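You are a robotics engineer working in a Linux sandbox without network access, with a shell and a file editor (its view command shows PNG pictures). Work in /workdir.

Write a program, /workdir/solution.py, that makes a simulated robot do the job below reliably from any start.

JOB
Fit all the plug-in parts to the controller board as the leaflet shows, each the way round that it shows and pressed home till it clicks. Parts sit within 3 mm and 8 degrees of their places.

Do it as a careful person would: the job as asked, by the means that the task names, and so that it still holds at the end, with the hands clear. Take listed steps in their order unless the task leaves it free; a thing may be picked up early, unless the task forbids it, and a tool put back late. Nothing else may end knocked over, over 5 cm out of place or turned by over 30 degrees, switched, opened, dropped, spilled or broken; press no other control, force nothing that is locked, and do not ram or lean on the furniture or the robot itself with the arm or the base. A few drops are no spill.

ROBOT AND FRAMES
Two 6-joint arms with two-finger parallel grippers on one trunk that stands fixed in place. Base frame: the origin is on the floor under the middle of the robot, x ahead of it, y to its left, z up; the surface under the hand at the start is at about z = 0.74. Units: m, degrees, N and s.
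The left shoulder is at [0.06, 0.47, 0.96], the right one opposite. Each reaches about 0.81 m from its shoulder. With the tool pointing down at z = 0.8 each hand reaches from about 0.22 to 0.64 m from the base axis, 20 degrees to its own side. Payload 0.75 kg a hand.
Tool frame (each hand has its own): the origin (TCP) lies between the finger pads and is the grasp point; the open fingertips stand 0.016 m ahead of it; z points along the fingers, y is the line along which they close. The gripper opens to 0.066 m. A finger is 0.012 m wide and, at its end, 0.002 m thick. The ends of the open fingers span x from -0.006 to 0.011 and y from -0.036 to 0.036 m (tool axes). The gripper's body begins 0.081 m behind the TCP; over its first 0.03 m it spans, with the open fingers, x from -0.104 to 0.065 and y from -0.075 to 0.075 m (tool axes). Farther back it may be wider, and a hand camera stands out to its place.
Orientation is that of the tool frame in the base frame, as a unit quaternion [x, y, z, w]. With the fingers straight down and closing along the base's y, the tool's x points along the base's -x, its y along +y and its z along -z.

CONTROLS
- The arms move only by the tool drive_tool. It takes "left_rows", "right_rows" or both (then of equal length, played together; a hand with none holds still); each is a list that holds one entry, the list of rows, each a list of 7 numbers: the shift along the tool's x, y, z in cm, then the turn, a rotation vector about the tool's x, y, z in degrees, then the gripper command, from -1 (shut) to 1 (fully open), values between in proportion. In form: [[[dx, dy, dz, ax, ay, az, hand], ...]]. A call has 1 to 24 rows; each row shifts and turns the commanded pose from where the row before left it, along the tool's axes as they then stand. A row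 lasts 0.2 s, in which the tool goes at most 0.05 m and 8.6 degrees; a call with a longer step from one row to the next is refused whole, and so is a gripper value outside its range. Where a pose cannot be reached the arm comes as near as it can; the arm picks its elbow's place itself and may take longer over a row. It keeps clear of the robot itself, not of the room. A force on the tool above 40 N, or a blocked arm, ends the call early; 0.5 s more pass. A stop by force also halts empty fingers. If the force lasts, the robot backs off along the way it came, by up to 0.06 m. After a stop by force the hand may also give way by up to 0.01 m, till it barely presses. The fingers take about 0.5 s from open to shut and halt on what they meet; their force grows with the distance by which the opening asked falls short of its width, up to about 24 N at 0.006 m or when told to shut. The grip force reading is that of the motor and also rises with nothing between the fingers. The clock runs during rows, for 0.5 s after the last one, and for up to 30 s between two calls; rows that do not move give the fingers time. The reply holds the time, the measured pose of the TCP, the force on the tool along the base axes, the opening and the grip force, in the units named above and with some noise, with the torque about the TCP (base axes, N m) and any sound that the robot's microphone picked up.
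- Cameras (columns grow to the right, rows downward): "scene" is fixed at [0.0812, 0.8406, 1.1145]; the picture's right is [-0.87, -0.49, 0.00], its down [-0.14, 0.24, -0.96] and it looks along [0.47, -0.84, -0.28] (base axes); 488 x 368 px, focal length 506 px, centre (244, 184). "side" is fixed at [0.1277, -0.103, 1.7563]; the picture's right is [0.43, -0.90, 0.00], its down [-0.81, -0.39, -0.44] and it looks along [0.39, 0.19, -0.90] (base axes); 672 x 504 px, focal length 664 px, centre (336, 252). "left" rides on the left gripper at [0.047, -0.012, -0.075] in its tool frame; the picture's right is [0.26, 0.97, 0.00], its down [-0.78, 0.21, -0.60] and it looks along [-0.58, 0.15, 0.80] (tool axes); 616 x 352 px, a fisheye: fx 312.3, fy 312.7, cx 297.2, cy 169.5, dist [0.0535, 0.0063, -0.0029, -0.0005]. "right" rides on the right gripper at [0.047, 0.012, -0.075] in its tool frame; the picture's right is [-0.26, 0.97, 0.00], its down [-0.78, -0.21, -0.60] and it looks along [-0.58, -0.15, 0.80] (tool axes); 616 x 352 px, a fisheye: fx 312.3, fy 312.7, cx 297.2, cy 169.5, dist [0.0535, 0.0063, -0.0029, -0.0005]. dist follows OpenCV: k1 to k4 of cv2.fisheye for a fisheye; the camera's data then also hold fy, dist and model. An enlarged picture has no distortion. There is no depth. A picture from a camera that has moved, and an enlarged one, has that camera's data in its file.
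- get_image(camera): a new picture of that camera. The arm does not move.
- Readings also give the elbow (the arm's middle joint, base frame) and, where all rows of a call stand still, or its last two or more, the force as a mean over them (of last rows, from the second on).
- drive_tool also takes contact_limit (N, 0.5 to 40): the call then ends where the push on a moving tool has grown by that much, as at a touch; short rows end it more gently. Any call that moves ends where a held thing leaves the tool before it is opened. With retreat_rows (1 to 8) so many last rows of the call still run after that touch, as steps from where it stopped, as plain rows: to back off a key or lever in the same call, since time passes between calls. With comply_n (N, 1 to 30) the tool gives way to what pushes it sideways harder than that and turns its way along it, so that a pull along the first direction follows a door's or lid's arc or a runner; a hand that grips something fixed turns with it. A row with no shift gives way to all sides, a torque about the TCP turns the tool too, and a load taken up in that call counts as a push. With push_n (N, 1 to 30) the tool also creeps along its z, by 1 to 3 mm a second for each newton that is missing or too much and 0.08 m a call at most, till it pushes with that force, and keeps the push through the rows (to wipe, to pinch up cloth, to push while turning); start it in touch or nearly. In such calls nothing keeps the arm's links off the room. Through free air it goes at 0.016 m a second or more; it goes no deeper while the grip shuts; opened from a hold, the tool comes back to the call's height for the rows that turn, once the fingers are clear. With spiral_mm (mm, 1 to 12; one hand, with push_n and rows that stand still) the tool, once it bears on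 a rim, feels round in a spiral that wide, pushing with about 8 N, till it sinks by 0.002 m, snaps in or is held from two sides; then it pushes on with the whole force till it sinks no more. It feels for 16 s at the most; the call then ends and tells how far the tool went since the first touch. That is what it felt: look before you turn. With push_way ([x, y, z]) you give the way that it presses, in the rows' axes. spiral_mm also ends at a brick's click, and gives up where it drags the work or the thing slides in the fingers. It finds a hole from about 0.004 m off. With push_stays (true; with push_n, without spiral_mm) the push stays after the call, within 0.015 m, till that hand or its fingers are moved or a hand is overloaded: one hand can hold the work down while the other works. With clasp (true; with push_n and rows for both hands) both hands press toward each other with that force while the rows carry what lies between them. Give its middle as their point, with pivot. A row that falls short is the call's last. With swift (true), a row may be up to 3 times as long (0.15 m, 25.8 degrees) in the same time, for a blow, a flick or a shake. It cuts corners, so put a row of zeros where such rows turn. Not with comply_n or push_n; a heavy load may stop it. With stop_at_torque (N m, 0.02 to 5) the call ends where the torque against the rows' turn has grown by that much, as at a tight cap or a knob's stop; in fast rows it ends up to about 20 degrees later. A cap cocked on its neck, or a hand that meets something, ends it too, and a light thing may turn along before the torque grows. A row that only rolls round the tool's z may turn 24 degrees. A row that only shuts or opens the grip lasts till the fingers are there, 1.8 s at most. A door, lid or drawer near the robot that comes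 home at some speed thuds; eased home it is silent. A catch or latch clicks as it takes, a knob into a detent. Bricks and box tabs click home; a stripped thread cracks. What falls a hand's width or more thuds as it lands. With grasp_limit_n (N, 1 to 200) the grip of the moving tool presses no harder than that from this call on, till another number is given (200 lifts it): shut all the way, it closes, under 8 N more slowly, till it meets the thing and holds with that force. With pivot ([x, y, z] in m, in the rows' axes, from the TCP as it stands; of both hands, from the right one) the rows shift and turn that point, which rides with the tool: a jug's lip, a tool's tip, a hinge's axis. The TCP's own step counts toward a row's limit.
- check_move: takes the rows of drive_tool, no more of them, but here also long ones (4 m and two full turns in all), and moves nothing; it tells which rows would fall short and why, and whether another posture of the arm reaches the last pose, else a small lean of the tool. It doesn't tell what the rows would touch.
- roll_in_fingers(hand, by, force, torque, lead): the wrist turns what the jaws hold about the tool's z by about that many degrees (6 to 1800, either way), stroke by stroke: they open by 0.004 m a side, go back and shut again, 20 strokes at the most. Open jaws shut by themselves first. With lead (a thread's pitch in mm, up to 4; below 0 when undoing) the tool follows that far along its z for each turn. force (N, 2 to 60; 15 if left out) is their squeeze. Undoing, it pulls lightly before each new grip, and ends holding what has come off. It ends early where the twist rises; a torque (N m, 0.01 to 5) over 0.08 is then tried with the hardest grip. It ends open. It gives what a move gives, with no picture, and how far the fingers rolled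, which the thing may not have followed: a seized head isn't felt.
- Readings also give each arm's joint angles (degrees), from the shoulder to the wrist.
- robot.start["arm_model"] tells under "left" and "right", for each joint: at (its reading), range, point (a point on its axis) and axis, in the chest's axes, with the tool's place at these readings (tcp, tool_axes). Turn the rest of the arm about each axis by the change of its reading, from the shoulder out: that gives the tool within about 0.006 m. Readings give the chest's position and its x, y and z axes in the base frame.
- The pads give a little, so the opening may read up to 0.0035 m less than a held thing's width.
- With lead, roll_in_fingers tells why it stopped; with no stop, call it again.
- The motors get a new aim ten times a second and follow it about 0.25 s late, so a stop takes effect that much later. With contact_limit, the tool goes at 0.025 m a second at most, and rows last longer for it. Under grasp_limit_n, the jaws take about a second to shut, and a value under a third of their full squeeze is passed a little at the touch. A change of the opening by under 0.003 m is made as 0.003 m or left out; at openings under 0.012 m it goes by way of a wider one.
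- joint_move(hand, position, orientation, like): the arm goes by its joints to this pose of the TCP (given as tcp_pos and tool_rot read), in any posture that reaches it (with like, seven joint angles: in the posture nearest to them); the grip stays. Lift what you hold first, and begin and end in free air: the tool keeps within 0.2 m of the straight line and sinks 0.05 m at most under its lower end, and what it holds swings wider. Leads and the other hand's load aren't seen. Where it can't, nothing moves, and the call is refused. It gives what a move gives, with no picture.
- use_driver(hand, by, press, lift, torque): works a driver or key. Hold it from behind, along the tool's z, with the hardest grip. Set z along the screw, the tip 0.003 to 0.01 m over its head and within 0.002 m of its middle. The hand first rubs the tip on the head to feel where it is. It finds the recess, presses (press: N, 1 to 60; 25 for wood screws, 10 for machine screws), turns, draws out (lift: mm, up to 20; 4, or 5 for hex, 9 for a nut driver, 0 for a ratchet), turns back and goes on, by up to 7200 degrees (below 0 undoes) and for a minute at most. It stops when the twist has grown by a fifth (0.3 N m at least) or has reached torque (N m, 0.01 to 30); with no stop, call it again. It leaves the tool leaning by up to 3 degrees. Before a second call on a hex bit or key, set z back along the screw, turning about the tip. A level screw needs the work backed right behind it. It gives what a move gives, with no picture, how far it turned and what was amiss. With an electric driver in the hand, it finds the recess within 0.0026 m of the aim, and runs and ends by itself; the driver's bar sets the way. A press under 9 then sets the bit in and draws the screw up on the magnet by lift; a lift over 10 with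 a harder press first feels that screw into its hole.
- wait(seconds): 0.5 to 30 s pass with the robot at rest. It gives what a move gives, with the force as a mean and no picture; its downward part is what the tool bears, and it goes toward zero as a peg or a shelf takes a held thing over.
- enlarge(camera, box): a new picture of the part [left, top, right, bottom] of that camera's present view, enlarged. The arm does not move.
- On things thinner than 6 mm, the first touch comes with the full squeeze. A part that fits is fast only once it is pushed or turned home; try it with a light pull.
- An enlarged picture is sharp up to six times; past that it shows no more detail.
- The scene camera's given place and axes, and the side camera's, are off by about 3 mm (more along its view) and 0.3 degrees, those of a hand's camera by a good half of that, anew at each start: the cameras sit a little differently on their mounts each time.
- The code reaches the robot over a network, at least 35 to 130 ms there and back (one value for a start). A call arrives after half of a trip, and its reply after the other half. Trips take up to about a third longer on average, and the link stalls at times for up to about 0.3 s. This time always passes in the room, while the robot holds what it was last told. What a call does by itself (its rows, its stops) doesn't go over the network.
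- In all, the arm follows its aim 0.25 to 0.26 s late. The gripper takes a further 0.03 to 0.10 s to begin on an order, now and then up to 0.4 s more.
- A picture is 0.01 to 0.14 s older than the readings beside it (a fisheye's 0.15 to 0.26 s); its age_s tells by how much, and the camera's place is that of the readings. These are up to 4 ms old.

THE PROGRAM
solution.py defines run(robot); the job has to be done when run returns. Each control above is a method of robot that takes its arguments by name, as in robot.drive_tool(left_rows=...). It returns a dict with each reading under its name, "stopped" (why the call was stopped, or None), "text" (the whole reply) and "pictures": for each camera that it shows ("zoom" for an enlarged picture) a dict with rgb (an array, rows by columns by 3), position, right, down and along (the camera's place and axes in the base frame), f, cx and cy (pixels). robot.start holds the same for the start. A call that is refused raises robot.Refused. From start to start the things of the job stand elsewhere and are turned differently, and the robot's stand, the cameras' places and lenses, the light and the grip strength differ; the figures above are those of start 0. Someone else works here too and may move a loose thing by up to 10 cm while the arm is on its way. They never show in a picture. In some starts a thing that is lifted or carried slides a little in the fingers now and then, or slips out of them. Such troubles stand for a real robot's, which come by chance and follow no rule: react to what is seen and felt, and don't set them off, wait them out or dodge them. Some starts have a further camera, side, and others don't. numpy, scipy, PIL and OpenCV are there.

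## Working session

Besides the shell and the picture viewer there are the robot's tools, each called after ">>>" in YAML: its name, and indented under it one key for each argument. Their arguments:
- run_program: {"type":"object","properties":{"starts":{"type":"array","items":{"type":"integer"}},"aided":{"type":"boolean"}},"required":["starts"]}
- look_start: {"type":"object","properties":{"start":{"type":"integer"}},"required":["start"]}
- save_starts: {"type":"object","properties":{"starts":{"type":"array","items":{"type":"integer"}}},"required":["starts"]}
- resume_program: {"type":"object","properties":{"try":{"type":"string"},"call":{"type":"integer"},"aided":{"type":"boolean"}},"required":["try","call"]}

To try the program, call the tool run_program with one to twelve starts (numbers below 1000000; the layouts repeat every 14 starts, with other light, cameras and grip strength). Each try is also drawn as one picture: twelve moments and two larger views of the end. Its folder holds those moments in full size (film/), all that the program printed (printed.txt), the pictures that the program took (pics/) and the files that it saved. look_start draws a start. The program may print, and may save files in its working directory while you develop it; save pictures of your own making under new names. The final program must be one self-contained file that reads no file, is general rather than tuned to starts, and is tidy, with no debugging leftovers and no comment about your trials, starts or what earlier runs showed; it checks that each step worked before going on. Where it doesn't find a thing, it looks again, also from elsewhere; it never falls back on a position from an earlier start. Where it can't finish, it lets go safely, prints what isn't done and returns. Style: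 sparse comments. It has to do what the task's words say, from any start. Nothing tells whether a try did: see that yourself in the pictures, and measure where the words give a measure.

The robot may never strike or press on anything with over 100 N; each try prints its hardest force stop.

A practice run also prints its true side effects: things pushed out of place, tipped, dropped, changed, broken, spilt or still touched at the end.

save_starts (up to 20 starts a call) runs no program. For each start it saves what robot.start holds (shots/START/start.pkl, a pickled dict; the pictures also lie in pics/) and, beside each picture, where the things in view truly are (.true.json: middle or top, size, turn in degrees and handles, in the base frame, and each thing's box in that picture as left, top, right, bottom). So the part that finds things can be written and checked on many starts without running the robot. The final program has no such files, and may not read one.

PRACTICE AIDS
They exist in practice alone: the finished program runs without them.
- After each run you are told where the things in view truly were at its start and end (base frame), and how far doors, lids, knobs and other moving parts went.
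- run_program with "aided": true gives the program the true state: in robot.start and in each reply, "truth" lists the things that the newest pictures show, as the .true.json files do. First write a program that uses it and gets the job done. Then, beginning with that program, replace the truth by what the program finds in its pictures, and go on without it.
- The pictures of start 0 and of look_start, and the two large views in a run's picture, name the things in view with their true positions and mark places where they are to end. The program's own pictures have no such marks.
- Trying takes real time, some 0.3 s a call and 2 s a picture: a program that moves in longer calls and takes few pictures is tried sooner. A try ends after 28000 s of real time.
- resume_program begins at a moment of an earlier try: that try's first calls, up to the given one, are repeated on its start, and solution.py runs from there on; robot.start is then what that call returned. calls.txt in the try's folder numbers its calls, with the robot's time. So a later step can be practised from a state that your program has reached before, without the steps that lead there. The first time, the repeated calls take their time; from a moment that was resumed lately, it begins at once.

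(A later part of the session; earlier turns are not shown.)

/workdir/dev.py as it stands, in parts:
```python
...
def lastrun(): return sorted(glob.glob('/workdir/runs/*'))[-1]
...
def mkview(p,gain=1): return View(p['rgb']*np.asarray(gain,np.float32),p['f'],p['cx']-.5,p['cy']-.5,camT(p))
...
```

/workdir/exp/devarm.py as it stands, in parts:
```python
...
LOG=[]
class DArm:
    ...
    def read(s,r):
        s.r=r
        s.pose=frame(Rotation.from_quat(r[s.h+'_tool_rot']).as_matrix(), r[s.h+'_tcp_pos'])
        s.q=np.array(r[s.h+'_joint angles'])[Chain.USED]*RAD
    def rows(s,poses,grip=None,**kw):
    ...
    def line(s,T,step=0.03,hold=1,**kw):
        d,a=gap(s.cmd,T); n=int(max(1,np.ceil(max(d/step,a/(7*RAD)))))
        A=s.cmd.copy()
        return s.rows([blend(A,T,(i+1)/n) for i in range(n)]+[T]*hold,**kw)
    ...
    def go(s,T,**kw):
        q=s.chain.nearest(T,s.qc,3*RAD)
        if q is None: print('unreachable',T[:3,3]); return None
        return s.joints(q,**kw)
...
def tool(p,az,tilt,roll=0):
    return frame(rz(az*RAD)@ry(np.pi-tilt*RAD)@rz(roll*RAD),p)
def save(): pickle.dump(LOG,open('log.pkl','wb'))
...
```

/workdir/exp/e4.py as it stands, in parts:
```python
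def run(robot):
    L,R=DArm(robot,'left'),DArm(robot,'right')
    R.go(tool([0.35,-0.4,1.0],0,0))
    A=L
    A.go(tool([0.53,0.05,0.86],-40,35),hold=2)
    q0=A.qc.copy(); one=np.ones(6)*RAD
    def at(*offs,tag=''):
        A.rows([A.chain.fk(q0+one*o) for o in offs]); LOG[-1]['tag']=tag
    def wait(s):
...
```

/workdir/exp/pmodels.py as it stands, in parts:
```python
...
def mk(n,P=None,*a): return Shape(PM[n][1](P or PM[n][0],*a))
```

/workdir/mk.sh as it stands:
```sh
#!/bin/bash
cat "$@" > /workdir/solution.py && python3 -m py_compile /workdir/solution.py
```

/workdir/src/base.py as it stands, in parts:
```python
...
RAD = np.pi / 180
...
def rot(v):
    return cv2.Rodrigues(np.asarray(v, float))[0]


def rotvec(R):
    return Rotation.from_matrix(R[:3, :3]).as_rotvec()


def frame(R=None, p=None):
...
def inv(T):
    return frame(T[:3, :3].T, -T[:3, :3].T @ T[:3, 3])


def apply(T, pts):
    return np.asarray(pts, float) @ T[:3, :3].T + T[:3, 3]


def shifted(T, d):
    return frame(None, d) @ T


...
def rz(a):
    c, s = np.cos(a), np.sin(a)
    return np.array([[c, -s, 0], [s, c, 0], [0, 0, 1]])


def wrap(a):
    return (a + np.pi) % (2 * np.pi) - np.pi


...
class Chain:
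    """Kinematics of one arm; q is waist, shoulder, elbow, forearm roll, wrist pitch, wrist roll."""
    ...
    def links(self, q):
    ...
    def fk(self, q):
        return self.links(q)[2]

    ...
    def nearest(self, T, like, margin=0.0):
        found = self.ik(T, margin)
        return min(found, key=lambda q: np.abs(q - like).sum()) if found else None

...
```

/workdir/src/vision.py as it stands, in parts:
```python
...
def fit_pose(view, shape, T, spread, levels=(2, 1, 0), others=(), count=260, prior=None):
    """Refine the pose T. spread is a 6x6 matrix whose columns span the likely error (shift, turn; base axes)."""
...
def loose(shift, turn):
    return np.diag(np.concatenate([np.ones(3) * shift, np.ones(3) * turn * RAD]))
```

>>> run_program:
  starts: [0,8,4]
  aided: true

```text
start 0: the program crashed; ended at 49 s after 32 calls; force stops 0; side effects: none; picture: runs/010_start0/film.png
truly, at the start (base frame, m): controller board middle [0.559, 0.03, 0.772], turned -90.0 degrees; red driver module middle [0.631, 0.382, 0.759], turned 159.0 degrees; heat sink middle [0.547, 0.268, 0.76], turned 129.0 degrees; green terminal plug middle [0.445, 0.16, 0.758], turned -56.0 degrees; purple driver module middle [0.617, 0.273, 0.759], turned 42.0 degrees; heat sink middle [0.673, 0.327, 0.76], turned 122.0 degrees; green terminal plug middle [0.424, 0.044, 0.758], turned 131.0 degrees; blue driver module middle [0.513, 0.221, 0.759], turned -23.0 degrees; heat sink middle [0.611, 0.216, 0.76], turned 135.0 degrees; green terminal plug middle [0.442, 0.112, 0.758], turned 76.0 degrees; yellow driver module middle [0.673, 0.24, 0.759], turned 44.0 degrees; heat sink middle [0.643, 0.169, 0.76], turned -150.0 degrees; green terminal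 plug middle [0.428, 0.276, 0.758], turned -90.0 degrees; teal processor module middle [0.614, -0.166, 0.759], turned 124.0 degrees; white regulator module middle [0.646, -0.303, 0.761], turned -125.0 degrees; orange relay middle [0.509, -0.191, 0.76], turned 132.0 degrees
truly, at the end (base frame, m): controller board middle [0.559, 0.03, 0.772], turned -90.0 degrees; red driver module middle [0.631, 0.382, 0.759], turned 159.0 degrees; heat sink middle [0.547, 0.268, 0.76], turned 129.0 degrees; green terminal plug middle [0.445, 0.16, 0.758], turned -56.0 degrees; purple driver module middle [0.617, 0.273, 0.759], turned 42.0 degrees; heat sink middle [0.673, 0.327, 0.76], turned 122.0 degrees; green terminal plug middle [0.424, 0.044, 0.758], turned 131.0 degrees; blue driver module middle [0.513, 0.221, 0.759], turned -23.0 degrees; heat sink middle [0.611, 0.216, 0.76], turned 135.0 degrees; green terminal plug middle [0.442, 0.112, 0.758], turned 76.0 degrees; yellow driver module middle [0.673, 0.24, 0.759], turned 44.0 degrees; heat sink middle [0.643, 0.169, 0.76], turned -150.0 degrees; green terminal plug middle [0.428, 0.276, 0.758], turned -90.0 degrees; teal processor module middle [0.614, -0.166, 0.759], turned 124.0 degrees; white regulator module middle [0.646, -0.303, 0.761], turned -125.0 degrees; orange relay middle [0.509, -0.191, 0.76], turned 132.0 degrees
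Traceback (most recent call last):
  File "solution.py", line 215, in run
    at(1.5*s,3*s,3*s); at(1.5*s,0,-1.3*s,1.1*s,-.9*s,.7*s,-.5*s,.3*s,0,0,tag='dither'); wait(2)
                       ~~^^^^^^^^^^^^^^^^^^^^^^^^^^^^^^^^^^^^^^^^^^^^^^^^^^^^^^^^^^^^^
  File "solution.py", line 207, in at
    A.rows([A.chain.fk(q0+one*o) for o in offs]); LOG[-1]['tag']=tag
    ~~~~~~^^^^^^^^^^^^^^^^^^^^^^^^^^^^^^^^^^^^^^
  File "solution.py", line 152, in rows
    r=s.robot.drive_tool(**{s.h+'_rows':[rows]},**kw); s.read(r)
Refused: row 4 steps farther than a row can; nothing moved

start 8: the program crashed; ended at 48 s after 32 calls; force stops 0; side effects: none; picture: runs/010_start8/film.png
truly, at the start (base frame, m): controller board middle [0.537, 0.021, 0.772], turned 133.0 degrees; red driver module middle [0.732, 0.37, 0.747], turned -10.0 degrees; heat sink middle [0.602, 0.295, 0.76], turned -85.0 degrees; green terminal plug middle [0.435, 0.315, 0.758], turned -56.0 degrees; purple driver module middle [0.705, 0.283, 0.751], turned -5.0 degrees; heat sink middle [0.603, 0.379, 0.76], turned -92.0 degrees; green terminal plug middle [0.393, 0.399, 0.746], turned -141.0 degrees; blue driver module middle [0.632, 0.245, 0.759], turned -90.0 degrees; heat sink middle [0.531, 0.247, 0.76], turned -5.0 degrees; green terminal plug middle [0.423, 0.208, 0.758], turned 124.0 degrees; yellow driver module middle [0.707, 0.218, 0.747], turned -26.0 degrees; heat sink middle [0.513, 0.215, 0.76], turned 1.0 degrees; green terminal plug middle [0.459, 0.389, 0.758], turned 169.0 degrees; teal processor module middle [0.649, -0.162, 0.759], turned -61.0 degrees; white regulator module middle [0.596, -0.227, 0.761], turned 136.0 degrees; orange relay middle [0.554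, -0.157, 0.76], turned 6.0 degrees
truly, at the end (base frame, m): controller board middle [0.537, 0.021, 0.772], turned 133.0 degrees; red driver module middle [0.732, 0.37, 0.747], turned -10.0 degrees; heat sink middle [0.602, 0.295, 0.76], turned -85.0 degrees; green terminal plug middle [0.435, 0.315, 0.758], turned -56.0 degrees; purple driver module middle [0.705, 0.283, 0.751], turned -5.0 degrees; heat sink middle [0.603, 0.379, 0.76], turned -92.0 degrees; green terminal plug middle [0.393, 0.399, 0.746], turned -141.0 degrees; blue driver module middle [0.632, 0.245, 0.759], turned -90.0 degrees; heat sink middle [0.531, 0.247, 0.76], turned -5.0 degrees; green terminal plug middle [0.423, 0.208, 0.758], turned 124.0 degrees; yellow driver module middle [0.707, 0.218, 0.747], turned -26.0 degrees; heat sink middle [0.513, 0.215, 0.76], turned 1.0 degrees; green terminal plug middle [0.459, 0.389, 0.758], turned 169.0 degrees; teal processor module middle [0.649, -0.162, 0.759], turned -61.0 degrees; white regulator module middle [0.596, -0.227, 0.761], turned 136.0 degrees; orange relay middle [0.554, -0.157, 0.76], turned 6.0 degrees
Traceback (most recent call last):
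  File "solution.py", line 215, in run
    at(1.5*s,3*s,3*s); at(1.5*s,0,-1.3*s,1.1*s,-.9*s,.7*s,-.5*s,.3*s,0,0,tag='dither'); wait(2)
                       ~~^^^^^^^^^^^^^^^^^^^^^^^^^^^^^^^^^^^^^^^^^^^^^^^^^^^^^^^^^^^^^
  File "solution.py", line 207, in at
    A.rows([A.chain.fk(q0+one*o) for o in offs]); LOG[-1]['tag']=tag
    ~~~~~~^^^^^^^^^^^^^^^^^^^^^^^^^^^^^^^^^^^^^^
  File "solution.py", line 152, in rows
    r=s.robot.drive_tool(**{s.h+'_rows':[rows]},**kw); s.read(r)
Refused: row 4 steps farther than a row can; nothing moved

start 4: the program crashed; ended at 48 s after 32 calls; force stops 0; side effects: none; picture: runs/010_start4/film.png
truly, at the start (base frame, m): controller board middle [0.576, 0.007, 0.772], turned -176.0 degrees; red driver module middle [0.64, 0.38, 0.759], turned 158.0 degrees; heat sink middle [0.594, 0.297, 0.76], turned 157.0 degrees; green terminal plug middle [0.448, 0.317, 0.758], turned 68.0 degrees; purple driver module middle [0.52, 0.34, 0.759], turned -111.0 degrees; heat sink middle [0.546, 0.255, 0.76], turned -127.0 degrees; green terminal plug middle [0.438, 0.147, 0.758], turned 21.0 degrees; blue driver module middle [0.637, 0.22, 0.759], turned 26.0 degrees; heat sink middle [0.515, 0.232, 0.76], turned 167.0 degrees; green terminal plug middle [0.482, 0.18, 0.758], turned 71.0 degrees; yellow driver module middle [0.674, 0.149, 0.759], turned -16.0 degrees; heat sink middle [0.613, 0.174, 0.76], turned -108.0 degrees; green terminal plug middle [0.437, -0.122, 0.758], turned -148.0 degrees; teal processor module middle [0.605, -0.141, 0.759], turned 18.0 degrees; white regulator module middle [0.52, -0.26, 0.761], turned 121.0 degrees; orange relay middle [0.526, -0.131, 0.76], turned 158.0 degrees
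truly, at the end (base frame, m): controller board middle [0.576, 0.007, 0.772], turned -176.0 degrees; red driver module middle [0.64, 0.38, 0.759], turned 158.0 degrees; heat sink middle [0.594, 0.297, 0.76], turned 157.0 degrees; green terminal plug middle [0.448, 0.317, 0.758], turned 68.0 degrees; purple driver module middle [0.52, 0.34, 0.759], turned -111.0 degrees; heat sink middle [0.546, 0.255, 0.76], turned -127.0 degrees; green terminal plug middle [0.438, 0.147, 0.758], turned 21.0 degrees; blue driver module middle [0.637, 0.22, 0.759], turned 26.0 degrees; heat sink middle [0.515, 0.232, 0.76], turned 167.0 degrees; green terminal plug middle [0.482, 0.18, 0.758], turned 71.0 degrees; yellow driver module middle [0.674, 0.149, 0.759], turned -16.0 degrees; heat sink middle [0.613, 0.174, 0.76], turned -108.0 degrees; green terminal plug middle [0.437, -0.122, 0.758], turned -148.0 degrees; teal processor module middle [0.605, -0.141, 0.759], turned 18.0 degrees; white regulator module middle [0.52, -0.26, 0.761], turned 121.0 degrees; orange relay middle [0.526, -0.131, 0.76], turned 158.0 degrees
Traceback (most recent call last):
  File "solution.py", line 215, in run
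    at(1.5*s,3*s,3*s); at(1.5*s,0,-1.3*s,1.1*s,-.9*s,.7*s,-.5*s,.3*s,0,0,tag='dither'); wait(2)
                       ~~^^^^^^^^^^^^^^^^^^^^^^^^^^^^^^^^^^^^^^^^^^^^^^^^^^^^^^^^^^^^^
  File "solution.py", line 207, in at
    A.rows([A.chain.fk(q0+one*o) for o in offs]); LOG[-1]['tag']=tag
    ~~~~~~^^^^^^^^^^^^^^^^^^^^^^^^^^^^^^^^^^^^^^
  File "solution.py", line 152, in rows
    r=s.robot.drive_tool(**{s.h+'_rows':[rows]},**kw); s.read(r)
Refused: row 4 steps farther than a row can; nothing moved
```

```bash
cd /workdir && sed -i "s/A.rows(\[A.chain.fk(q0+one\*o) for o in offs\])/A.rows([A.chain.fk(q0+one*o) for o in offs],swift=tag.startswith('di'))/; s/^def run(robot):/def main(robot):/; s/^    save()$//" exp/e4.py && cat > exp/wrap.py <<'EOF'
def run(robot):
    import traceback
    try: main(robot)
    except Exception: print(traceback.format_exc()[-500:])
    finally: save()
EOF
./mk.sh src/base.py exp/devarm.py exp/e4.py exp/wrap.py
```

```text
(no output)
```

>>> run_program:
  starts: [0,8]
  aided: true

```text
start 0: the program ran to its end; ended at 232 s after 140 calls; force stops 0; side effects: none; picture: runs/011_start0/film.png
truly, at the start (base frame, m): controller board middle [0.559, 0.03, 0.772], turned -90.0 degrees; red driver module middle [0.631, 0.382, 0.759], turned 159.0 degrees; heat sink middle [0.547, 0.268, 0.76], turned 129.0 degrees; green terminal plug middle [0.445, 0.16, 0.758], turned -56.0 degrees; purple driver module middle [0.617, 0.273, 0.759], turned 42.0 degrees; heat sink middle [0.673, 0.327, 0.76], turned 122.0 degrees; green terminal plug middle [0.424, 0.044, 0.758], turned 131.0 degrees; blue driver module middle [0.513, 0.221, 0.759], turned -23.0 degrees; heat sink middle [0.611, 0.216, 0.76],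 turned 135.0 degrees; green terminal plug middle [0.442, 0.112, 0.758], turned 76.0 degrees; yellow driver module middle [0.673, 0.24, 0.759], turned 44.0 degrees; heat sink middle [0.643, 0.169, 0.76], turned -150.0 degrees; green terminal plug middle [0.428, 0.276, 0.758], turned -90.0 degrees; teal processor module middle [0.614, -0.166, 0.759], turned 124.0 degrees; white regulator module middle [0.646, -0.303, 0.761], turned -125.0 degrees; orange relay middle [0.509, -0.191, 0.76], turned 132.0 degrees
truly, at the end (base frame, m): controller board middle [0.559, 0.03, 0.772], turned -90.0 degrees; red driver module middle [0.631, 0.382, 0.759], turned 159.0 degrees; heat sink middle [0.547, 0.268, 0.76], turned 129.0 degrees; green terminal plug middle [0.445, 0.16, 0.758], turned -56.0 degrees; purple driver module middle [0.617, 0.273, 0.759], turned 42.0 degrees; heat sink middle [0.673, 0.327, 0.76], turned 122.0 degrees; green terminal plug middle [0.424, 0.044, 0.758], turned 131.0 degrees; blue driver module middle [0.513, 0.221, 0.759], turned -23.0 degrees; heat sink middle [0.611, 0.216, 0.76], turned 135.0 degrees; green terminal plug middle [0.442, 0.112, 0.758], turned 76.0 degrees; yellow driver module middle [0.673, 0.24, 0.759], turned 44.0 degrees; heat sink middle [0.643, 0.169, 0.76], turned -150.0 degrees; green terminal plug middle [0.428, 0.276, 0.758], turned -90.0 degrees; teal processor module middle [0.614, -0.166, 0.759], turned 124.0 degrees; white regulator module middle [0.646, -0.303, 0.761], turned -125.0 degrees; orange relay middle [0.509, -0.191, 0.76], turned 132.0 degrees

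start 8: the program ran to its end; ended at 221 s after 140 calls; force stops 0; side effects: none; picture: runs/011_start8/film.png
truly, at the start (base frame, m): controller board middle [0.537, 0.021, 0.772], turned 133.0 degrees; red driver module middle [0.732, 0.37, 0.747], turned -10.0 degrees; heat sink middle [0.602, 0.295, 0.76], turned -85.0 degrees; green terminal plug middle [0.435, 0.315, 0.758], turned -56.0 degrees; purple driver module middle [0.705, 0.283, 0.751], turned -5.0 degrees; heat sink middle [0.603, 0.379, 0.76], turned -92.0 degrees; green terminal plug middle [0.393, 0.399, 0.746], turned -141.0 degrees; blue driver module middle [0.632, 0.245, 0.759], turned -90.0 degrees; heat sink middle [0.531, 0.247, 0.76], turned -5.0 degrees; green terminal plug middle [0.423, 0.208, 0.758], turned 124.0 degrees; yellow driver module middle [0.707, 0.218, 0.747], turned -26.0 degrees; heat sink middle [0.513, 0.215, 0.76], turned 1.0 degrees; green terminal plug middle [0.459, 0.389, 0.758], turned 169.0 degrees; teal processor module middle [0.649, -0.162, 0.759], turned -61.0 degrees; white regulator module middle [0.596, -0.227, 0.761], turned 136.0 degrees; orange relay middle [0.554, -0.157, 0.76], turned 6.0 degrees
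truly, at the end (base frame, m): controller board middle [0.537, 0.021, 0.772], turned 133.0 degrees; red driver module middle [0.732, 0.37, 0.747], turned -10.0 degrees; heat sink middle [0.602, 0.295, 0.76], turned -85.0 degrees; green terminal plug middle [0.435, 0.315, 0.758], turned -56.0 degrees; purple driver module middle [0.705, 0.283, 0.751], turned -5.0 degrees; heat sink middle [0.603, 0.379, 0.76], turned -92.0 degrees; green terminal plug middle [0.393, 0.399, 0.746], turned -141.0 degrees; blue driver module middle [0.632, 0.245, 0.759], turned -90.0 degrees; heat sink middle [0.531, 0.247, 0.76], turned -5.0 degrees; green terminal plug middle [0.423, 0.208, 0.758], turned 124.0 degrees; yellow driver module middle [0.707, 0.218, 0.747], turned -26.0 degrees; heat sink middle [0.513, 0.215, 0.76], turned 1.0 degrees; green terminal plug middle [0.459, 0.389, 0.758], turned 169.0 degrees; teal processor module middle [0.649, -0.162, 0.759], turned -61.0 degrees; white regulator module middle [0.596, -0.227, 0.761], turned 136.0 degrees; orange relay middle [0.554, -0.157, 0.76], turned 6.0 degrees
```

```bash
cd /workdir && cat > tmp/fr.py <<'EOF'
exec(open('dev.py').read())
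st=pickle.load(open('shots/4/start.pkl','rb'))
for run in ('011_start0','011_start8'):
    L=[l for l in pickle.load(open('runs/%s/log.pkl'%run,'rb')) if l['kind']=='move' and l['h']=='left']
    h='left'; ch=Chain(st['arm_model'][h],np.array([0,0,.96])); q0=L[0]['qc']; P0=ch.fk(q0)
    print(q0/RAD)
    for l in L[1:50]:
        if not l.get('tag'): continue
        q=np.array(l['r'][h+'_joint angles'])[Chain.USED]
        print('%-7s %5.1f c=%4.1f'%(l['tag'],l['r']['time'],(l['qc']-q0)[1]/RAD),' '.join('%5.1f'%x for x in q-q0/RAD),'|',' '.join('%5.1f'%x for x in (l['r'][h+'_tcp_pos']-P0[:3,3])*1e3),'|',' '.join('%5.1f'%x for x in l['r'][h+'_ft_force']))
EOF
python3 tmp/fr.py
```

```text
[42.1808 41.1373 73.0985 -2.4426 30.8066  3.885 ]
up        8.0 c= 0.0   0.0  -0.0  -0.8  -1.0   0.5   0.1 |   3.4  -0.4   5.5 |   0.5  -0.1   0.6
wait      9.1 c= 0.0   0.0  -0.0  -0.6  -1.0   0.5   0.2 |   2.6   0.3   3.4 |  -1.8   0.1   1.7
wait     10.7 c= 0.0   0.0   0.1  -0.6  -1.0   0.5   0.2 |   2.4   0.4   2.9 |  -1.7   1.4   1.4
wait     13.3 c= 0.0   0.0   0.1  -0.6  -1.0   0.6   0.2 |   2.1   0.5   2.1 |  -0.3   0.3   1.4
wait     18.0 c= 0.0   0.0   0.2  -0.5  -0.9   0.6   0.2 |   1.7   0.6   1.1 |  -0.3   0.6   0.9
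wait     26.6 c= 0.0   0.0   0.2  -0.4  -0.9   0.6   0.3 |   1.2   0.9  -0.1 |  -0.1  -0.2   0.9
down     28.9 c= 0.0   0.1   1.7  -0.1  -0.3   1.0   0.4 |  -4.3   3.3 -19.0 |   0.1  -0.2  -1.8
wait     30.0 c= 0.0   0.1   1.6  -0.1  -0.3   0.7   0.4 |  -3.7   2.6 -18.0 |   2.0  -1.5  -2.6
wait     31.6 c= 0.0   0.1   1.6  -0.2  -0.3   0.7   0.4 |  -3.2   2.4 -17.2 |   1.5  -1.2  -1.6
wait     34.2 c= 0.0   0.0   1.5  -0.2  -0.3   0.7   0.4 |  -3.0   2.2 -16.1 |   1.6  -1.7  -2.3
step     35.1 c= 0.3   0.1   1.5  -0.2  -0.4   1.1   0.6 |  -3.4   3.0 -16.6 |  -0.3   0.5  -0.5
step     35.9 c= 0.6   0.2   1.5   0.0   0.0   1.1   0.7 |  -5.9   2.2 -18.1 |   3.1  -1.9  -0.8
step     36.8 c= 0.9   0.6   1.5   0.1  -0.1   1.4   1.3 |  -9.2   0.2 -19.1 |   3.2  -1.5  -0.2
step     37.6 c= 1.2   0.8   1.5   0.6   0.5   1.5   1.4 | -14.4  -0.2 -23.1 |   1.0  -0.9   0.4
step     38.5 c= 1.5   1.1   1.5   0.7   1.0   1.9   1.3 | -18.4  -2.1 -24.6 |   0.8   0.0   1.1
step     39.3 c= 1.8   1.4   1.7   1.1   1.1   2.2   1.6 | -23.5  -2.1 -30.1 |   0.4   0.6   1.1
step     40.2 c= 2.1   1.8   2.1   1.4   1.3   2.8   2.0 | -29.4  -2.0 -37.1 |  -0.6   0.6   1.0
step     41.1 c= 2.4   1.9   2.3   1.7   1.9   2.8   2.0 | -32.6  -2.6 -40.9 |   0.4   0.8   1.2
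step     41.9 c= 2.1   1.9   2.4   1.7   1.8   2.8   2.0 | -32.8  -2.5 -41.3 |  -1.9   2.4  -0.4
step     42.7 c= 1.8   1.9   2.4   1.5   1.5   2.7   2.1 | -31.0  -3.5 -39.5 |  -0.8   0.3   0.4
step     43.6 c= 1.5   1.8   2.3   1.4   0.7   2.3   2.1 | -28.4  -2.3 -38.5 |  -0.5   1.1  -1.2
step     44.6 c= 1.2   1.5   2.3   1.0   0.6   1.9   1.5 | -23.2  -2.3 -35.1 |  -0.5  -1.1  -1.1
step     45.5 c= 0.9   1.2   2.3   0.8   0.4   1.8   1.3 | -20.2  -1.1 -33.5 |   0.6  -0.9  -2.2
step     46.3 c= 0.6   0.8   2.3   0.4   0.1   1.7   0.7 | -14.8   0.8 -30.4 |   0.5   0.4  -1.9
step     47.2 c= 0.3   0.6   2.0   0.2  -0.1   1.1   0.3 | -10.0   0.9 -24.8 |   0.2  -0.5  -2.8
step     48.0 c= 0.0   0.3   1.7  -0.2  -0.6   1.0   0.2 |  -5.4   1.7 -19.2 |   0.9  -0.3  -2.4
dither   51.9 c= 0.0  -0.1   0.7  -0.5  -0.1   0.9  -0.2 |  -0.4   1.2  -5.5 |  -0.9   0.0  -0.3
wait     54.5 c= 0.0  -0.1   0.7  -0.5  -0.1   0.9  -0.2 |  -0.2   1.1  -5.2 |   0.6  -0.5   0.1
dither   58.4 c= 0.0   0.0   0.6  -0.3  -0.3   0.6   0.3 |  -0.5   1.2  -5.5 |   0.2   0.0   0.5
wait     61.0 c= 0.0   0.0   0.6  -0.3  -0.3   0.6   0.3 |  -0.4   1.2  -5.3 |  -0.1   0.8  -1.4
dither2  65.3 c= 0.0   0.0   0.6  -0.5  -0.3   1.1  -0.2 |  -0.9   1.7  -5.7 |  -0.7   1.0   0.1
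wait     68.0 c= 0.0   0.0   0.6  -0.5  -0.4   1.1  -0.1 |  -0.7   1.7  -5.4 |   0.0  -0.3  -0.4
dither2  72.3 c= 0.0  -0.1   0.5  -0.4  -0.7   0.6   0.1 |   1.0   2.0  -4.2 |   1.3  -0.4  -0.2
wait     75.0 c= 0.0  -0.1   0.5  -0.4  -0.7   0.6   0.1 |   0.9   1.9  -4.0 |   0.6  -0.3   0.4
[42.1808 41.1585 73.0589 -2.4413 30.8249  3.8835]
up        8.0 c=-0.0  -0.1   0.0  -0.8   0.0   0.1  -0.8 |   3.0  -1.6   4.7 |   0.1  -0.5   0.9
wait      9.1 c=-0.0  -0.1   0.0  -0.7   0.1   0.1  -0.7 |   2.7  -1.5   4.2 |   0.1   0.9   0.7
wait     10.7 c=-0.0  -0.1   0.0  -0.7   0.1   0.1  -0.7 |   2.4  -1.5   3.4 |   0.8  -0.1   1.0
wait     13.3 c=-0.0  -0.1   0.0  -0.6   0.1   0.1  -0.7 |   2.2  -1.1   2.7 |   0.6  -0.1   0.5
wait     17.9 c=-0.0  -0.1   0.1  -0.5   0.1   0.2  -0.7 |   1.6  -1.1   1.5 |  -0.4   0.6   1.3
wait     26.5 c=-0.0  -0.1   0.2  -0.4   0.1   0.2  -0.7 |   1.1  -0.7   0.0 |   0.1   0.5   0.9
down     28.7 c=-0.0  -0.2   1.3   0.6  -0.1   0.2   0.2 |  -3.5   5.6 -19.6 |  -0.2  -0.4  -1.8
wait     29.8 c=-0.0  -0.2   1.3   0.6  -0.2   0.2   0.2 |  -3.2   5.3 -19.0 |   0.5  -0.9  -2.8
wait     31.4 c=-0.0  -0.2   1.3   0.5  -0.2   0.2   0.1 |  -3.0   5.2 -18.2 |   0.7  -0.7  -1.7
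wait     34.0 c=-0.0  -0.2   1.2   0.4  -0.2   0.2   0.1 |  -2.4   4.9 -16.8 |   0.6   0.3  -1.7
step     34.8 c= 0.3  -0.2   1.2   0.3   0.2   0.9   0.1 |  -4.0   5.6 -17.6 |  -1.1   0.3  -1.4
step     35.6 c= 0.6   0.1   1.2   0.3   0.8   0.7   0.1 |  -6.1   2.2 -17.3 |   2.0  -2.1  -0.6
step     36.4 c= 0.9   0.4   1.2   0.4   0.8   1.1   0.4 |  -9.8   0.7 -18.6 |   1.3   0.0  -0.1
step     37.2 c= 1.2   1.0   1.2   0.6   0.5   1.5   1.4 | -15.3  -1.9 -20.4 |   1.3  -1.3   0.7
step     38.0 c= 1.5   1.1   1.3   0.8   1.1   2.0   1.4 | -18.9  -2.3 -23.5 |   0.5  -0.5   0.9
step     38.9 c= 1.8   1.4   1.6   1.1   1.5   2.0   1.5 | -23.6  -3.0 -29.7 |   0.3   1.0   1.2
step     39.7 c= 2.1   1.8   2.0   1.3   1.6   2.8   1.8 | -29.3  -3.0 -36.1 |   0.2   1.9   0.6
step     40.5 c= 2.4   2.0   2.2   1.5   2.1   2.9   1.9 | -33.3  -4.4 -39.7 |   0.6  -0.2   1.4
step     41.3 c= 2.1   2.0   2.2   1.5   2.4   2.9   1.8 | -33.7  -4.8 -39.8 |  -1.0   0.6   0.4
step     42.1 c= 1.8   2.0   2.2   1.5   2.0   2.4   1.8 | -31.7  -4.9 -39.3 |  -0.3   0.7   0.3
step     43.1 c= 1.5   1.7   2.2   1.3   1.4   1.9   1.5 | -27.3  -3.6 -37.3 |  -0.9   0.9  -0.8
step     43.9 c= 1.2   1.5   2.2   1.1   0.9   2.0   1.2 | -24.7  -2.1 -36.3 |  -0.4   0.2  -1.6
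step     44.7 c= 0.9   1.3   2.2   1.1   0.4   1.4   1.3 | -20.6  -0.7 -34.8 |  -0.4  -0.9  -2.6
step     45.5 c= 0.6   0.9   2.2   0.6   0.5   1.4   0.8 | -15.9  -0.2 -31.1 |  -0.3  -0.3  -2.3
step     46.3 c= 0.3   0.7   1.9   0.1   0.0   1.2   0.7 | -10.7  -0.2 -24.3 |   0.1  -0.3  -2.1
step     47.1 c=-0.0   0.4   1.7  -0.2  -0.5   0.8   0.3 |  -5.6   0.9 -19.2 |   0.2  -0.2  -2.0
dither   50.9 c=-0.0   0.0   0.5  -0.5   0.1   1.1  -0.2 |  -1.5   1.1  -5.3 |  -1.3   1.3  -0.4
wait     53.5 c=-0.0   0.0   0.5  -0.5   0.1   1.1  -0.2 |  -1.2   1.0  -4.8 |  -1.9   1.1  -0.8
dither   57.4 c=-0.0   0.0   0.8  -0.7  -0.9   0.4   0.6 |   1.3   0.2  -5.9 |   0.9  -1.5  -0.1
wait     59.9 c=-0.0   0.0   0.8  -0.7  -0.9   0.5   0.6 |   1.1   0.1  -5.9 |   1.1  -0.6  -0.7
dither2  64.1 c=-0.0  -0.1   1.1  -0.5   0.5   0.8  -0.6 |  -1.5   1.3 -10.5 |   1.2  -1.1  -0.8
wait     66.7 c=-0.0  -0.1   1.0  -0.5   0.5   0.8  -0.6 |  -1.3   1.3 -10.0 |   0.8  -2.0  -1.0
dither2  70.9 c=-0.0  -0.2   0.3   0.0   0.2   0.2  -0.4 |   0.4   2.4  -4.2 |   0.2  -0.3  -0.4
wait     73.5 c=-0.0  -0.2   0.2   0.0   0.2   0.2  -0.4 |   0.3   2.2  -4.1 |   0.5   0.1  -0.8
```

```bash
cd /workdir && cat > exp/e5.py <<'EOF'
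def main(robot):
    A=DArm(robot,'left')
    DArm(robot,'right').go(tool([0.35,-0.4,1.0],0,0))
    A.go(tool([0.53,0.05,0.88],-40,35),hold=2)
    def at(*P,tag=''):
        A.rows(list(P)); LOG[-1]['tag']=tag
    for k in range(4): at(A.cmd,tag='zero')
    for k in range(6): at(shifted(A.cmd,[0,0,-1e-5]),tag='tiny')
    A.line(shifted(A.cmd,[0,0,-0.025]),step=.005)
    for k in range(12): at(shifted(A.cmd,[0,0,-2e-4]),tag='.2')
    for k in range(8): at(shifted(A.cmd,[0,0,-1e-3]),tag='1')
    for k in range(5): at(*[shifted(A.cmd,[0,0,-5e-4*i]) for i in range(1,7)],tag='6x.5')
    for j in (4,3):
        q=A.qc.copy()
        for k in range(10): q[j]-=.1*RAD; at(A.chain.fk(q),tag='j%d'%j)
EOF
./mk.sh src/base.py exp/devarm.py exp/e5.py exp/wrap.py
cat > tmp/fr.py <<'EOF'
exec(open('dev.py').read())
st=pickle.load(open('shots/4/start.pkl','rb'))
L=[l for l in pickle.load(open(lastrun()+'/log.pkl','rb')) if l['kind']=='move' and l['h']=='left']
h='left'; ch=Chain(st['arm_model'][h],np.array([0,0,.96])); q0=L[0]['qc']; P0=ch.fk(q0)
for l in L[1:]:
    q=np.array(l['r'][h+'_joint angles'])[Chain.USED]
    T=frame(Rotation.from_quat(l['r'][h+'_tool_rot']).as_matrix(),l['r'][h+'_tcp_pos'])
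    print('%-5s'%l.get('tag',''),' '.join('%5.1f'%x for x in q-l['qc']/RAD),'|',' '.join('%5.1f'%x for x in (T[:3,3]-l['cmd'][:3,3])*1e3),'|',' '.join('%5.1f'%x for x in rotvec(T[:3,:3]@l['cmd'][:3,:3].T)/RAD))
print(l['r']['text'])
EOF
```

```text
(no output)
```

>>> run_program:
  starts: [0]
  aided: true

```text
start 0: the program ran to its end; ended at 60 s after 58 calls; force stops 0; side effects: none; picture: runs/012_start0/film.png
truly, at the start (base frame, m): controller board middle [0.559, 0.03, 0.772], turned -90.0 degrees; red driver module middle [0.631, 0.382, 0.759], turned 159.0 degrees; heat sink middle [0.547, 0.268, 0.76], turned 129.0 degrees; green terminal plug middle [0.445, 0.16, 0.758], turned -56.0 degrees; purple driver module middle [0.617, 0.273, 0.759], turned 42.0 degrees; heat sink middle [0.673, 0.327, 0.76], turned 122.0 degrees; green terminal plug middle [0.424, 0.044, 0.758], turned 131.0 degrees; blue driver module middle [0.513, 0.221, 0.759], turned -23.0 degrees; heat sink middle [0.611, 0.216, 0.76], turned 135.0 degrees; green terminal plug middle [0.442, 0.112, 0.758], turned 76.0 degrees; yellow driver module middle [0.673, 0.24, 0.759], turned 44.0 degrees; heat sink middle [0.643, 0.169, 0.76], turned -150.0 degrees; green terminal plug middle [0.428, 0.276, 0.758], turned -90.0 degrees; teal processor module middle [0.614, -0.166, 0.759], turned 124.0 degrees; white regulator module middle [0.646, -0.303, 0.761], turned -125.0 degrees; orange relay middle [0.509, -0.191, 0.76], turned 132.0 degrees
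truly, at the end (base frame, m): controller board middle [0.559, 0.03, 0.772], turned -90.0 degrees; red driver module middle [0.631, 0.382, 0.759], turned 159.0 degrees; heat sink middle [0.547, 0.268, 0.76], turned 129.0 degrees; green terminal plug middle [0.445, 0.16, 0.758], turned -56.0 degrees; purple driver module middle [0.617, 0.273, 0.759], turned 42.0 degrees; heat sink middle [0.673, 0.327, 0.76], turned 122.0 degrees; green terminal plug middle [0.424, 0.044, 0.758], turned 131.0 degrees; blue driver module middle [0.513, 0.221, 0.759], turned -23.0 degrees; heat sink middle [0.611, 0.216, 0.76], turned 135.0 degrees; green terminal plug middle [0.442, 0.112, 0.758], turned 76.0 degrees; yellow driver module middle [0.673, 0.24, 0.759], turned 44.0 degrees; heat sink middle [0.643, 0.169, 0.76], turned -150.0 degrees; green terminal plug middle [0.428, 0.276, 0.758], turned -90.0 degrees; teal processor module middle [0.614, -0.166, 0.759], turned 124.0 degrees; white regulator module middle [0.646, -0.303, 0.761], turned -125.0 degrees; orange relay middle [0.509, -0.191, 0.76], turned 132.0 degrees
```

```bash
cd /workdir && python3 tmp/fr.py
```

```text
zero   -0.1  -0.1   0.1  -0.7   0.8   0.5 |  -0.7   3.6  -2.1 |   0.8   0.3   0.3
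zero   -0.1   0.0   0.1  -0.7   0.8   0.5 |  -0.6   3.5  -2.0 |   0.8   0.3   0.3
zero   -0.1   0.0   0.0  -0.7   0.8   0.5 |  -0.5   3.3  -2.0 |   0.8   0.3   0.3
zero   -0.1   0.0   0.0  -0.7   0.8   0.5 |  -0.5   3.2  -1.9 |   0.8   0.3   0.2
tiny   -0.1   0.0   0.0  -0.7   0.8   0.5 |  -0.4   3.1  -1.7 |   0.8   0.3   0.2
tiny   -0.1   0.0   0.0  -0.7   0.8   0.4 |  -0.4   3.0  -1.6 |   0.8   0.3   0.2
tiny   -0.1   0.0  -0.1  -0.7   0.8   0.4 |  -0.3   2.9  -1.6 |   0.8   0.3   0.2
tiny   -0.1   0.0  -0.1  -0.7   0.8   0.4 |  -0.3   2.9  -1.6 |   0.8   0.3   0.2
tiny   -0.1   0.0  -0.1  -0.7   0.8   0.4 |  -0.2   2.8  -1.6 |   0.8   0.3   0.2
tiny   -0.1   0.0  -0.1  -0.7   0.7   0.4 |  -0.2   2.7  -1.4 |   0.8   0.3   0.2
       -0.1   0.0  -1.0  -0.6   1.1   0.3 |   2.9  -0.3   5.0 |   0.2  -0.4   0.1
.2     -0.1  -0.0  -1.0  -0.6   1.1   0.3 |   2.8  -0.2   4.9 |   0.4  -0.3   0.1
.2     -0.1  -0.0  -1.0  -0.6   1.1   0.3 |   2.7  -0.2   4.9 |   0.4  -0.3   0.1
.2     -0.1  -0.0  -0.9  -0.6   1.1   0.2 |   2.5  -0.1   4.5 |   0.4  -0.3   0.1
.2     -0.1   0.0  -1.0  -0.6   1.1   0.1 |   2.6  -0.2   4.6 |   0.4  -0.3   0.1
.2     -0.1   0.0  -1.0  -0.6   1.1   0.1 |   2.5  -0.1   4.6 |   0.4  -0.3   0.1
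.2     -0.1   0.0  -1.0  -0.6   1.0   0.1 |   2.5  -0.1   4.6 |   0.4  -0.3   0.1
.2     -0.1  -0.0  -1.0  -0.6   1.0   0.1 |   2.5  -0.2   4.6 |   0.4  -0.3   0.1
.2     -0.1   0.1  -1.0  -0.6   1.1   0.1 |   2.3   0.1   3.9 |   0.4  -0.2   0.0
.2     -0.1   0.2  -0.9  -0.6   0.8   0.1 |   2.6  -0.4   2.7 |   0.3  -0.3   0.2
.2     -0.1   0.1  -0.8  -0.6   0.6   0.1 |   2.6  -0.4   2.5 |   0.2  -0.4  -0.0
.2     -0.1   0.1  -0.8  -0.6   0.6   0.2 |   2.5  -0.2   2.8 |   0.2  -0.4  -0.0
.2     -0.1   0.1  -0.7  -0.6   0.6   0.2 |   2.4  -0.1   2.6 |   0.2  -0.4  -0.0
1      -0.1   0.1  -0.7  -0.6   0.5   0.2 |   2.3  -0.2   2.9 |   0.2  -0.4  -0.0
1      -0.1   0.0  -0.7  -0.6   0.5   0.2 |   2.3  -0.2   3.7 |   0.2  -0.4  -0.0
1      -0.1   0.0  -0.7  -0.6   0.7   0.2 |   2.2   0.1   2.8 |   0.3  -0.3   0.0
1      -0.1   0.0  -0.8  -0.5   0.7   0.2 |   2.4  -0.1   3.7 |   0.3  -0.3   0.0
1      -0.1  -0.1  -0.6  -0.5   0.5   0.2 |   2.5  -0.2   4.3 |   0.2  -0.5   0.0
1      -0.1  -0.1  -0.6  -0.5   0.6   0.2 |   2.5  -0.1   5.0 |   0.2  -0.5   0.0
1      -0.1  -0.1  -0.7  -0.5   0.6   0.1 |   2.5  -0.4   5.1 |   0.2  -0.5   0.0
1      -0.1  -0.1  -0.7  -0.6   0.6   0.1 |   2.5  -0.5   4.8 |   0.2  -0.4  -0.0
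6x.5   -0.1  -0.1  -0.7  -0.6   0.6   0.1 |   2.8  -0.4   4.5 |   0.1  -0.5  -0.1
6x.5   -0.1  -0.0  -0.8  -0.5   0.6   0.1 |   2.6  -0.5   4.6 |   0.2  -0.5  -0.1
6x.5   -0.1  -0.1  -0.8  -0.6   0.6   0.0 |   3.0  -0.5   4.9 |   0.2  -0.5  -0.1
6x.5   -0.1  -0.2  -0.6  -0.6   0.5   0.1 |   2.4  -0.1   4.6 |   0.2  -0.5  -0.1
6x.5   -0.1  -0.2  -0.5  -0.6   0.5   0.1 |   2.5  -0.2   4.8 |   0.2  -0.5  -0.1
j4     -0.1  -0.2  -0.5  -0.6   0.6   0.1 |   2.3   0.1   4.3 |   0.3  -0.4  -0.1
j4     -0.1   0.0  -0.5  -0.6   0.7   0.1 |   1.8   0.4   1.9 |   0.4  -0.3  -0.1
j4     -0.1   0.0  -0.5  -0.6   0.8   0.2 |   1.6   0.6   1.6 |   0.5  -0.2  -0.1
j4     -0.1   0.0  -0.5  -0.6   0.9   0.2 |   1.4   0.8   1.3 |   0.5  -0.1  -0.1
j4     -0.1   0.1  -0.5  -0.6   0.7   0.2 |   1.7   0.5   1.3 |   0.6  -0.2  -0.1
j4     -0.1   0.1  -0.5  -0.7   0.8   0.2 |   1.5   0.8   1.0 |   0.7  -0.1  -0.0
j4     -0.1   0.1  -0.5  -0.7   0.9   0.2 |   1.3   1.0   0.7 |   0.7  -0.1  -0.2
j4     -0.1   0.1  -0.5  -0.7   1.0   0.2 |   1.1   1.2   0.3 |   0.8   0.0  -0.2
j4     -0.1   0.1  -0.3  -0.5   0.2   0.2 |   1.8   0.3   0.5 |   0.2  -0.3  -0.1
j4     -0.1   0.1  -0.3  -0.5   0.2   0.2 |   1.6   0.6   0.1 |   0.2  -0.2  -0.1
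j3     -0.1   0.1  -0.2  -0.4   0.2   0.2 |   1.4   0.6  -0.1 |   0.2  -0.2  -0.0
j3     -0.1   0.1  -0.2  -0.3   0.2   0.2 |   1.0   0.4  -0.4 |   0.1  -0.1  -0.0
j3     -0.1   0.1  -0.2  -0.2   0.2   0.2 |   0.9   0.4  -0.6 |   0.0  -0.0   0.0
j3     -0.1   0.1  -0.2  -0.1   0.2   0.2 |   0.7   0.4  -0.7 |   0.2   0.1   0.0
j3     -0.1   0.1  -0.2   0.2   0.2  -0.0 |   0.4   0.2  -0.9 |  -0.0   0.2   0.1
j3     -0.1   0.1  -0.2  -0.8   0.4   0.4 |   1.0   1.6  -1.2 |   0.6  -0.1   0.1
j3     -0.1   0.1  -0.2  -0.7   0.5   0.4 |   0.9   1.4  -1.3 |   0.5  -0.1   0.1
j3     -0.1   0.2  -0.2  -0.6   0.5   0.4 |   0.8   1.3  -1.4 |   0.4  -0.0   0.2
j3     -0.1   0.2  -0.2  -0.4   0.4   0.4 |   0.6   1.2  -1.4 |   0.4   0.1   0.2
j3     -0.1   0.2  -0.2  -0.3   0.5   0.4 |   0.4   1.1  -1.5 |   0.2   0.3   0.2
time: 59.6
left_tcp_pos: [0.5335, 0.0502, 0.8301]
left_tool_rot: [0.33, 0.893, -0.099, 0.29]
left_ft_force: [-1.7, 0.4, 0.1]
left_torque: [-0.05, 0.03, 0.04]
left_gripper_width: 0.066
left_finger_force: 0.0
left_joint angles: [42.1, 44.2, 0.0, 73.9, -4.1, 26.4, 4.6]
left_elbow: [0.2472, 0.3008, 1.1338]
right_tcp_pos: [0.3484, -0.3988, 0.9983]
right_tool_rot: [0.003, 1.0, 0.009, -0.004]
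right_ft_force: [0.4, -0.4, 0.5]
right_torque: [-0.03, 0.01, -0.03]
right_gripper_width: 0.066
right_finger_force: 0.0
right_joint angles: [13.1, -10.1, 0.0, 113.2, 1.1, 77.2, 13.1]
right_elbow: [0.0661, -0.4691, 1.266]
left joints allow a turn about the tool's z of: [180.0, -170.0]
chest position: [0.0001, -0.0001, 0.96]
chest axes: [[1.0, 0.0, 0.0], [0.0, 1.0, 0.0], [0.0, 0.0, 1.0]]
```

```bash
cd /workdir
cat > tmp/bv.py <<'EOF'
exec(open('dev.py').read()); exec(open('exp/pmodels.py').read())
P=pickle.load(open('tmp/Pboard.pkl','rb')); B=mk('board',P)
res={}
for run in ('011_start0','011_start8'):
    L=[l for l in pickle.load(open('runs/%s/log.pkl'%run,'rb')) if l['kind']=='pic']
    t=json.load(open('shots/%s/pics/000_side.true.json'%run[9:]))['things'][0]
    T0=frame(rz(t['yaw']*RAD),[*t['centre'][:2],.752]); out=[]; last={}
    for l in L:
        v=mkview(l['pic']); best=None
        for G in [np.eye(4)]+last.get(l['h'],[])[-3:]:
            T=v.pose@G@inv(v.pose)@T0
            T,q,cov=fit_pose(v,B,T,loose(.012,5),(4,4,3,3,2,2,1,1,0),count=600)
            if best is None or q>best[1]: best=(T,q,cov)
            if q>.45: break
        T,q,cov=best
        if q>.35: last.setdefault(l['h'],[]).append(inv(v.pose)@T@inv(T0)@v.pose)
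        out.append(dict(h=l['h'],q=l['q'],qc=l['qc'],pose=l['pose'],cam=v.pose,C=inv(v.pose)@T,qual=q,cov=cov,T=T))
    print(np.round([o['qual'] for o in out],2)); res[run]=(T0,out)
pickle.dump(res,open('tmp/bviews.pkl','wb'))
EOF
time python3 tmp/bv.py
```

```text
[0.49 0.48 0.53 0.53 0.48 0.49 0.49 0.48 0.48 0.54 0.49 0.46 0.45 0.51 0.5  0.48 0.49 0.52 0.54 0.52 0.5  0.53 0.54 0.44 0.55 0.51 0.51 0.62 0.55 0.47 0.49 0.59 0.54 0.57 0.57 0.53 0.56 0.57 0.53
 0.51 0.5  0.46 0.5  0.52 0.52 0.6  0.58 0.52]
[0.49 0.57 0.53 0.56 0.51 0.55 0.47 0.57 0.19 0.52 0.6  0.48 0.52 0.46 0.54 0.59 0.47 0.56 0.52 0.55 0.55 0.54 0.53 0.57 0.48 0.55 0.51 0.48 0.55 0.48 0.47 0.44 0.56 0.47 0.53 0.54 0.47 0.47 0.56
 0.48 0.49 0.59 0.46 0.37 0.55 0.44 0.46 0.54]
real	0m15.681s
user	0m15.294s
sys	0m0.352s
```

```bash
cd /workdir && cat > tmp/cm.py <<'EOF'
exec(open('dev.py').read())
from scipy.optimize import least_squares
res=pickle.load(open('tmp/bviews.pkl','rb')); st=pickle.load(open('shots/4/start.pkl','rb'))
def torque(ch,q):
    e,w,T=ch.links(q); s=ch.shoulder
    return None
def grav(ch,q):
    def U(q):
        e,w,T=ch.links(q)
        return 9.81*(0.8*(0.7*e[2]+0.3*ch.shoulder[2])+0.75*(0.45*e[2]+0.55*w[2])+0.95*apply(T,[-0.01,0,-0.115])[2])
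    return np.array([-(U(q+1e-5*d)-U(q))/1e-5 for d in np.eye(6)])
def expm(x): return frame(rot(x[3:]),x[:3])
for run,(T0,out) in res.items():
  out=[o for o in out if o['qual']>.42]
  chs={h:Chain(st['arm_model'][h],np.array([0,0,.96])) for h in ('left','right')}
  for o in out:
    ch=chs[o['h']]; o['qr']=ch.nearest(o['pose'],o['q']); o['g']=grav(ch,o['qr']); o['M']=inv(o['pose'])@o['cam']
    o['s']=np.tanh((o['qc']-o['qr']+np.array([0,.8,-.4,0,.6,0])*RAD)/(.2*RAD))
  for h in chs:
    Ms=[o['M'] for o in out if o['h']==h]; M=frame(Rotation.from_matrix([m[:3,:3] for m in Ms]).mean().as_matrix(),np.mean([m[:3,3] for m in Ms],0))
    for o in out:
        if o['h']==h: o['Mm']=M
  for use in ('o','om','omg','omgb','omgs','omgsb','omgsl'):
    sig=np.concatenate([np.full(6,3*RAD),[.002]*3,[.3*RAD]*3 ,np.array([0,.5,.7,2,2,2])*RAD,np.full(6,.5*RAD),[.005]*3,[1*RAD]*3,[.003]*3])
    mask=np.concatenate([[1]*6,['m' in use]*6,['g' in use]*6,['s' in use]*6,['b' in use]*6,['l' in use]*3])
    def resid(x,pr=True):
        r=[]; Bd=frame(rz(x[2]*.02)@T0[:3,:3],T0[:3,3]+[x[0]*.01,x[1]*.01,0])
        for o in out:
            p=(x[3:36] if o['h']=='left' else x[36:])*sig*mask; ch=chs[o['h']]
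            l=(ch.l1,ch.l2,ch.l3); ch.l1,ch.l2,ch.l3=np.array(l)+p[30:33]
            T=ch.fk(o['qr']+p[:6]+p[12:18]*o['g']+p[18:24]*o['s']); ch.l1,ch.l2,ch.l3=l
            T=shifted(frame(None,ch.shoulder)@expm(p[24:30])@shifted(T,-ch.shoulder),0)
            seen=Bd@inv(o['C'])@inv(o['Mm']@expm(p[6:12]))
            r.append(np.concatenate([(seen[:3,3]-T[:3,3])/.0007,rotvec(seen[:3,:3]@T[:3,:3].T)/(.2*RAD)]))
        return np.concatenate([np.ravel(r),x]) if pr else np.array(r)*np.array([.7]*3+[.2]*3)
    x=least_squares(resid,np.zeros(69),method='lm').x
    print(run,use,np.round(resid(x,False).std(0),2),np.round(x[:3]*[10,10,.02/RAD],1))
    if use in('omgs',):
        for p in (x[3:36]*sig*mask,x[36:]*sig*mask): print('  off',np.round(p[:6]/RAD,2),'cam',np.round(p[6:9]*1e3,1),np.round(p[9:12]/RAD,2),'flex',np.round(p[12:18]/RAD,2),'play',np.round(p[18:24]/RAD,2))
print(M, out[0]['g'],out[1]['g'])
EOF
time python3 tmp/cm.py
```

```text
011_start0 o [1.   1.2  0.55 0.11 0.08 0.08] [ 0.4 -0.2 -0.2]
011_start0 om [0.27 0.23 0.19 0.08 0.07 0.05] [-1.6  2.7  0. ]
011_start0 omg [0.26 0.22 0.18 0.08 0.07 0.05] [-1.4  2.7  0. ]
011_start0 omgb [0.26 0.21 0.17 0.07 0.07 0.05] [-1.9  2.  -0. ]
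011_start0 omgs [0.26 0.22 0.16 0.07 0.07 0.05] [-1.4  2.7  0. ]
  off [ 0.3   0.07  0.24 -1.67  0.86 -1.1 ] cam [-0.8 -3.1 -1.9] [ 0.02 -0.12 -0.06] flex [ 0.    0.02 -0.1   0.05 -0.01 -0.04] play [-0.01 -0.01 -0.04  0.01 -0.    0.01]
  off [-1.1  -0.27  0.26  3.43  0.58  2.44] cam [0.5 0.2 1.6] [ 0.09 -0.01  0.01] flex [ 0.    0.01 -0.05 -0.18  0.06 -0.18] play [-0.   -0.    0.   -0.01 -0.    0.02]
011_start0 omgsb [0.25 0.21 0.16 0.07 0.07 0.05] [-1.9  2.1 -0. ]
011_start0 omgsl [0.26 0.2  0.15 0.07 0.07 0.05] [-2.5  2.6  0. ]
011_start8 o [0.62 0.85 0.35 0.16 0.16 0.12] [-1.6  2.   1. ]
011_start8 om [0.15 0.2  0.27 0.08 0.08 0.07] [0.1 1.1 0.7]
011_start8 omg [0.16 0.19 0.26 0.07 0.07 0.06] [0.3 1.1 0.7]
011_start8 omgb [0.12 0.12 0.12 0.05 0.05 0.05] [0.6 0.4 0.5]
011_start8 omgs [0.15 0.19 0.21 0.07 0.07 0.06] [0.4 1.3 0.7]
  off [ 0.02  0.45 -0.3  -0.52  0.75 -0.55] cam [-0.2  1.8  0.9] [0.14 0.03 0.03] flex [ 0.   -0.01 -0.06  0.16  0.26 -0.07] play [-0.    0.   -0.   -0.   -0.01  0.01]
  off [ 0.95  0.11  0.4  -2.52 -0.96 -1.18] cam [0.9 1.6 0. ] [-0.06 -0.28 -0.24] flex [ 0.    0.01 -0.09 -0.21 -0.02 -0.3 ] play [ 0.01 -0.   -0.03 -0.08  0.04  0.01]
011_start8 omgsb [0.12 0.12 0.12 0.05 0.05 0.05] [0.7 0.4 0.5]
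011_start8 omgsl [0.16 0.18 0.21 0.06 0.05 0.06] [2.3 0.8 0.6]
[[-0.2549 -0.7763 -0.5765  0.0475]
 [ 0.967  -0.204  -0.1528  0.0121]
 [ 0.001  -0.5964  0.8027 -0.0744]
 [ 0.      0.      0.      1.    ]] [-0.      8.8854  3.8955 -0.0309  0.3341  0.0261] [-0.     10.0426  4.2244  0.108   0.2448  0.001 ]
real	0m27.053s
user	0m26.835s
sys	0m0.106s
```

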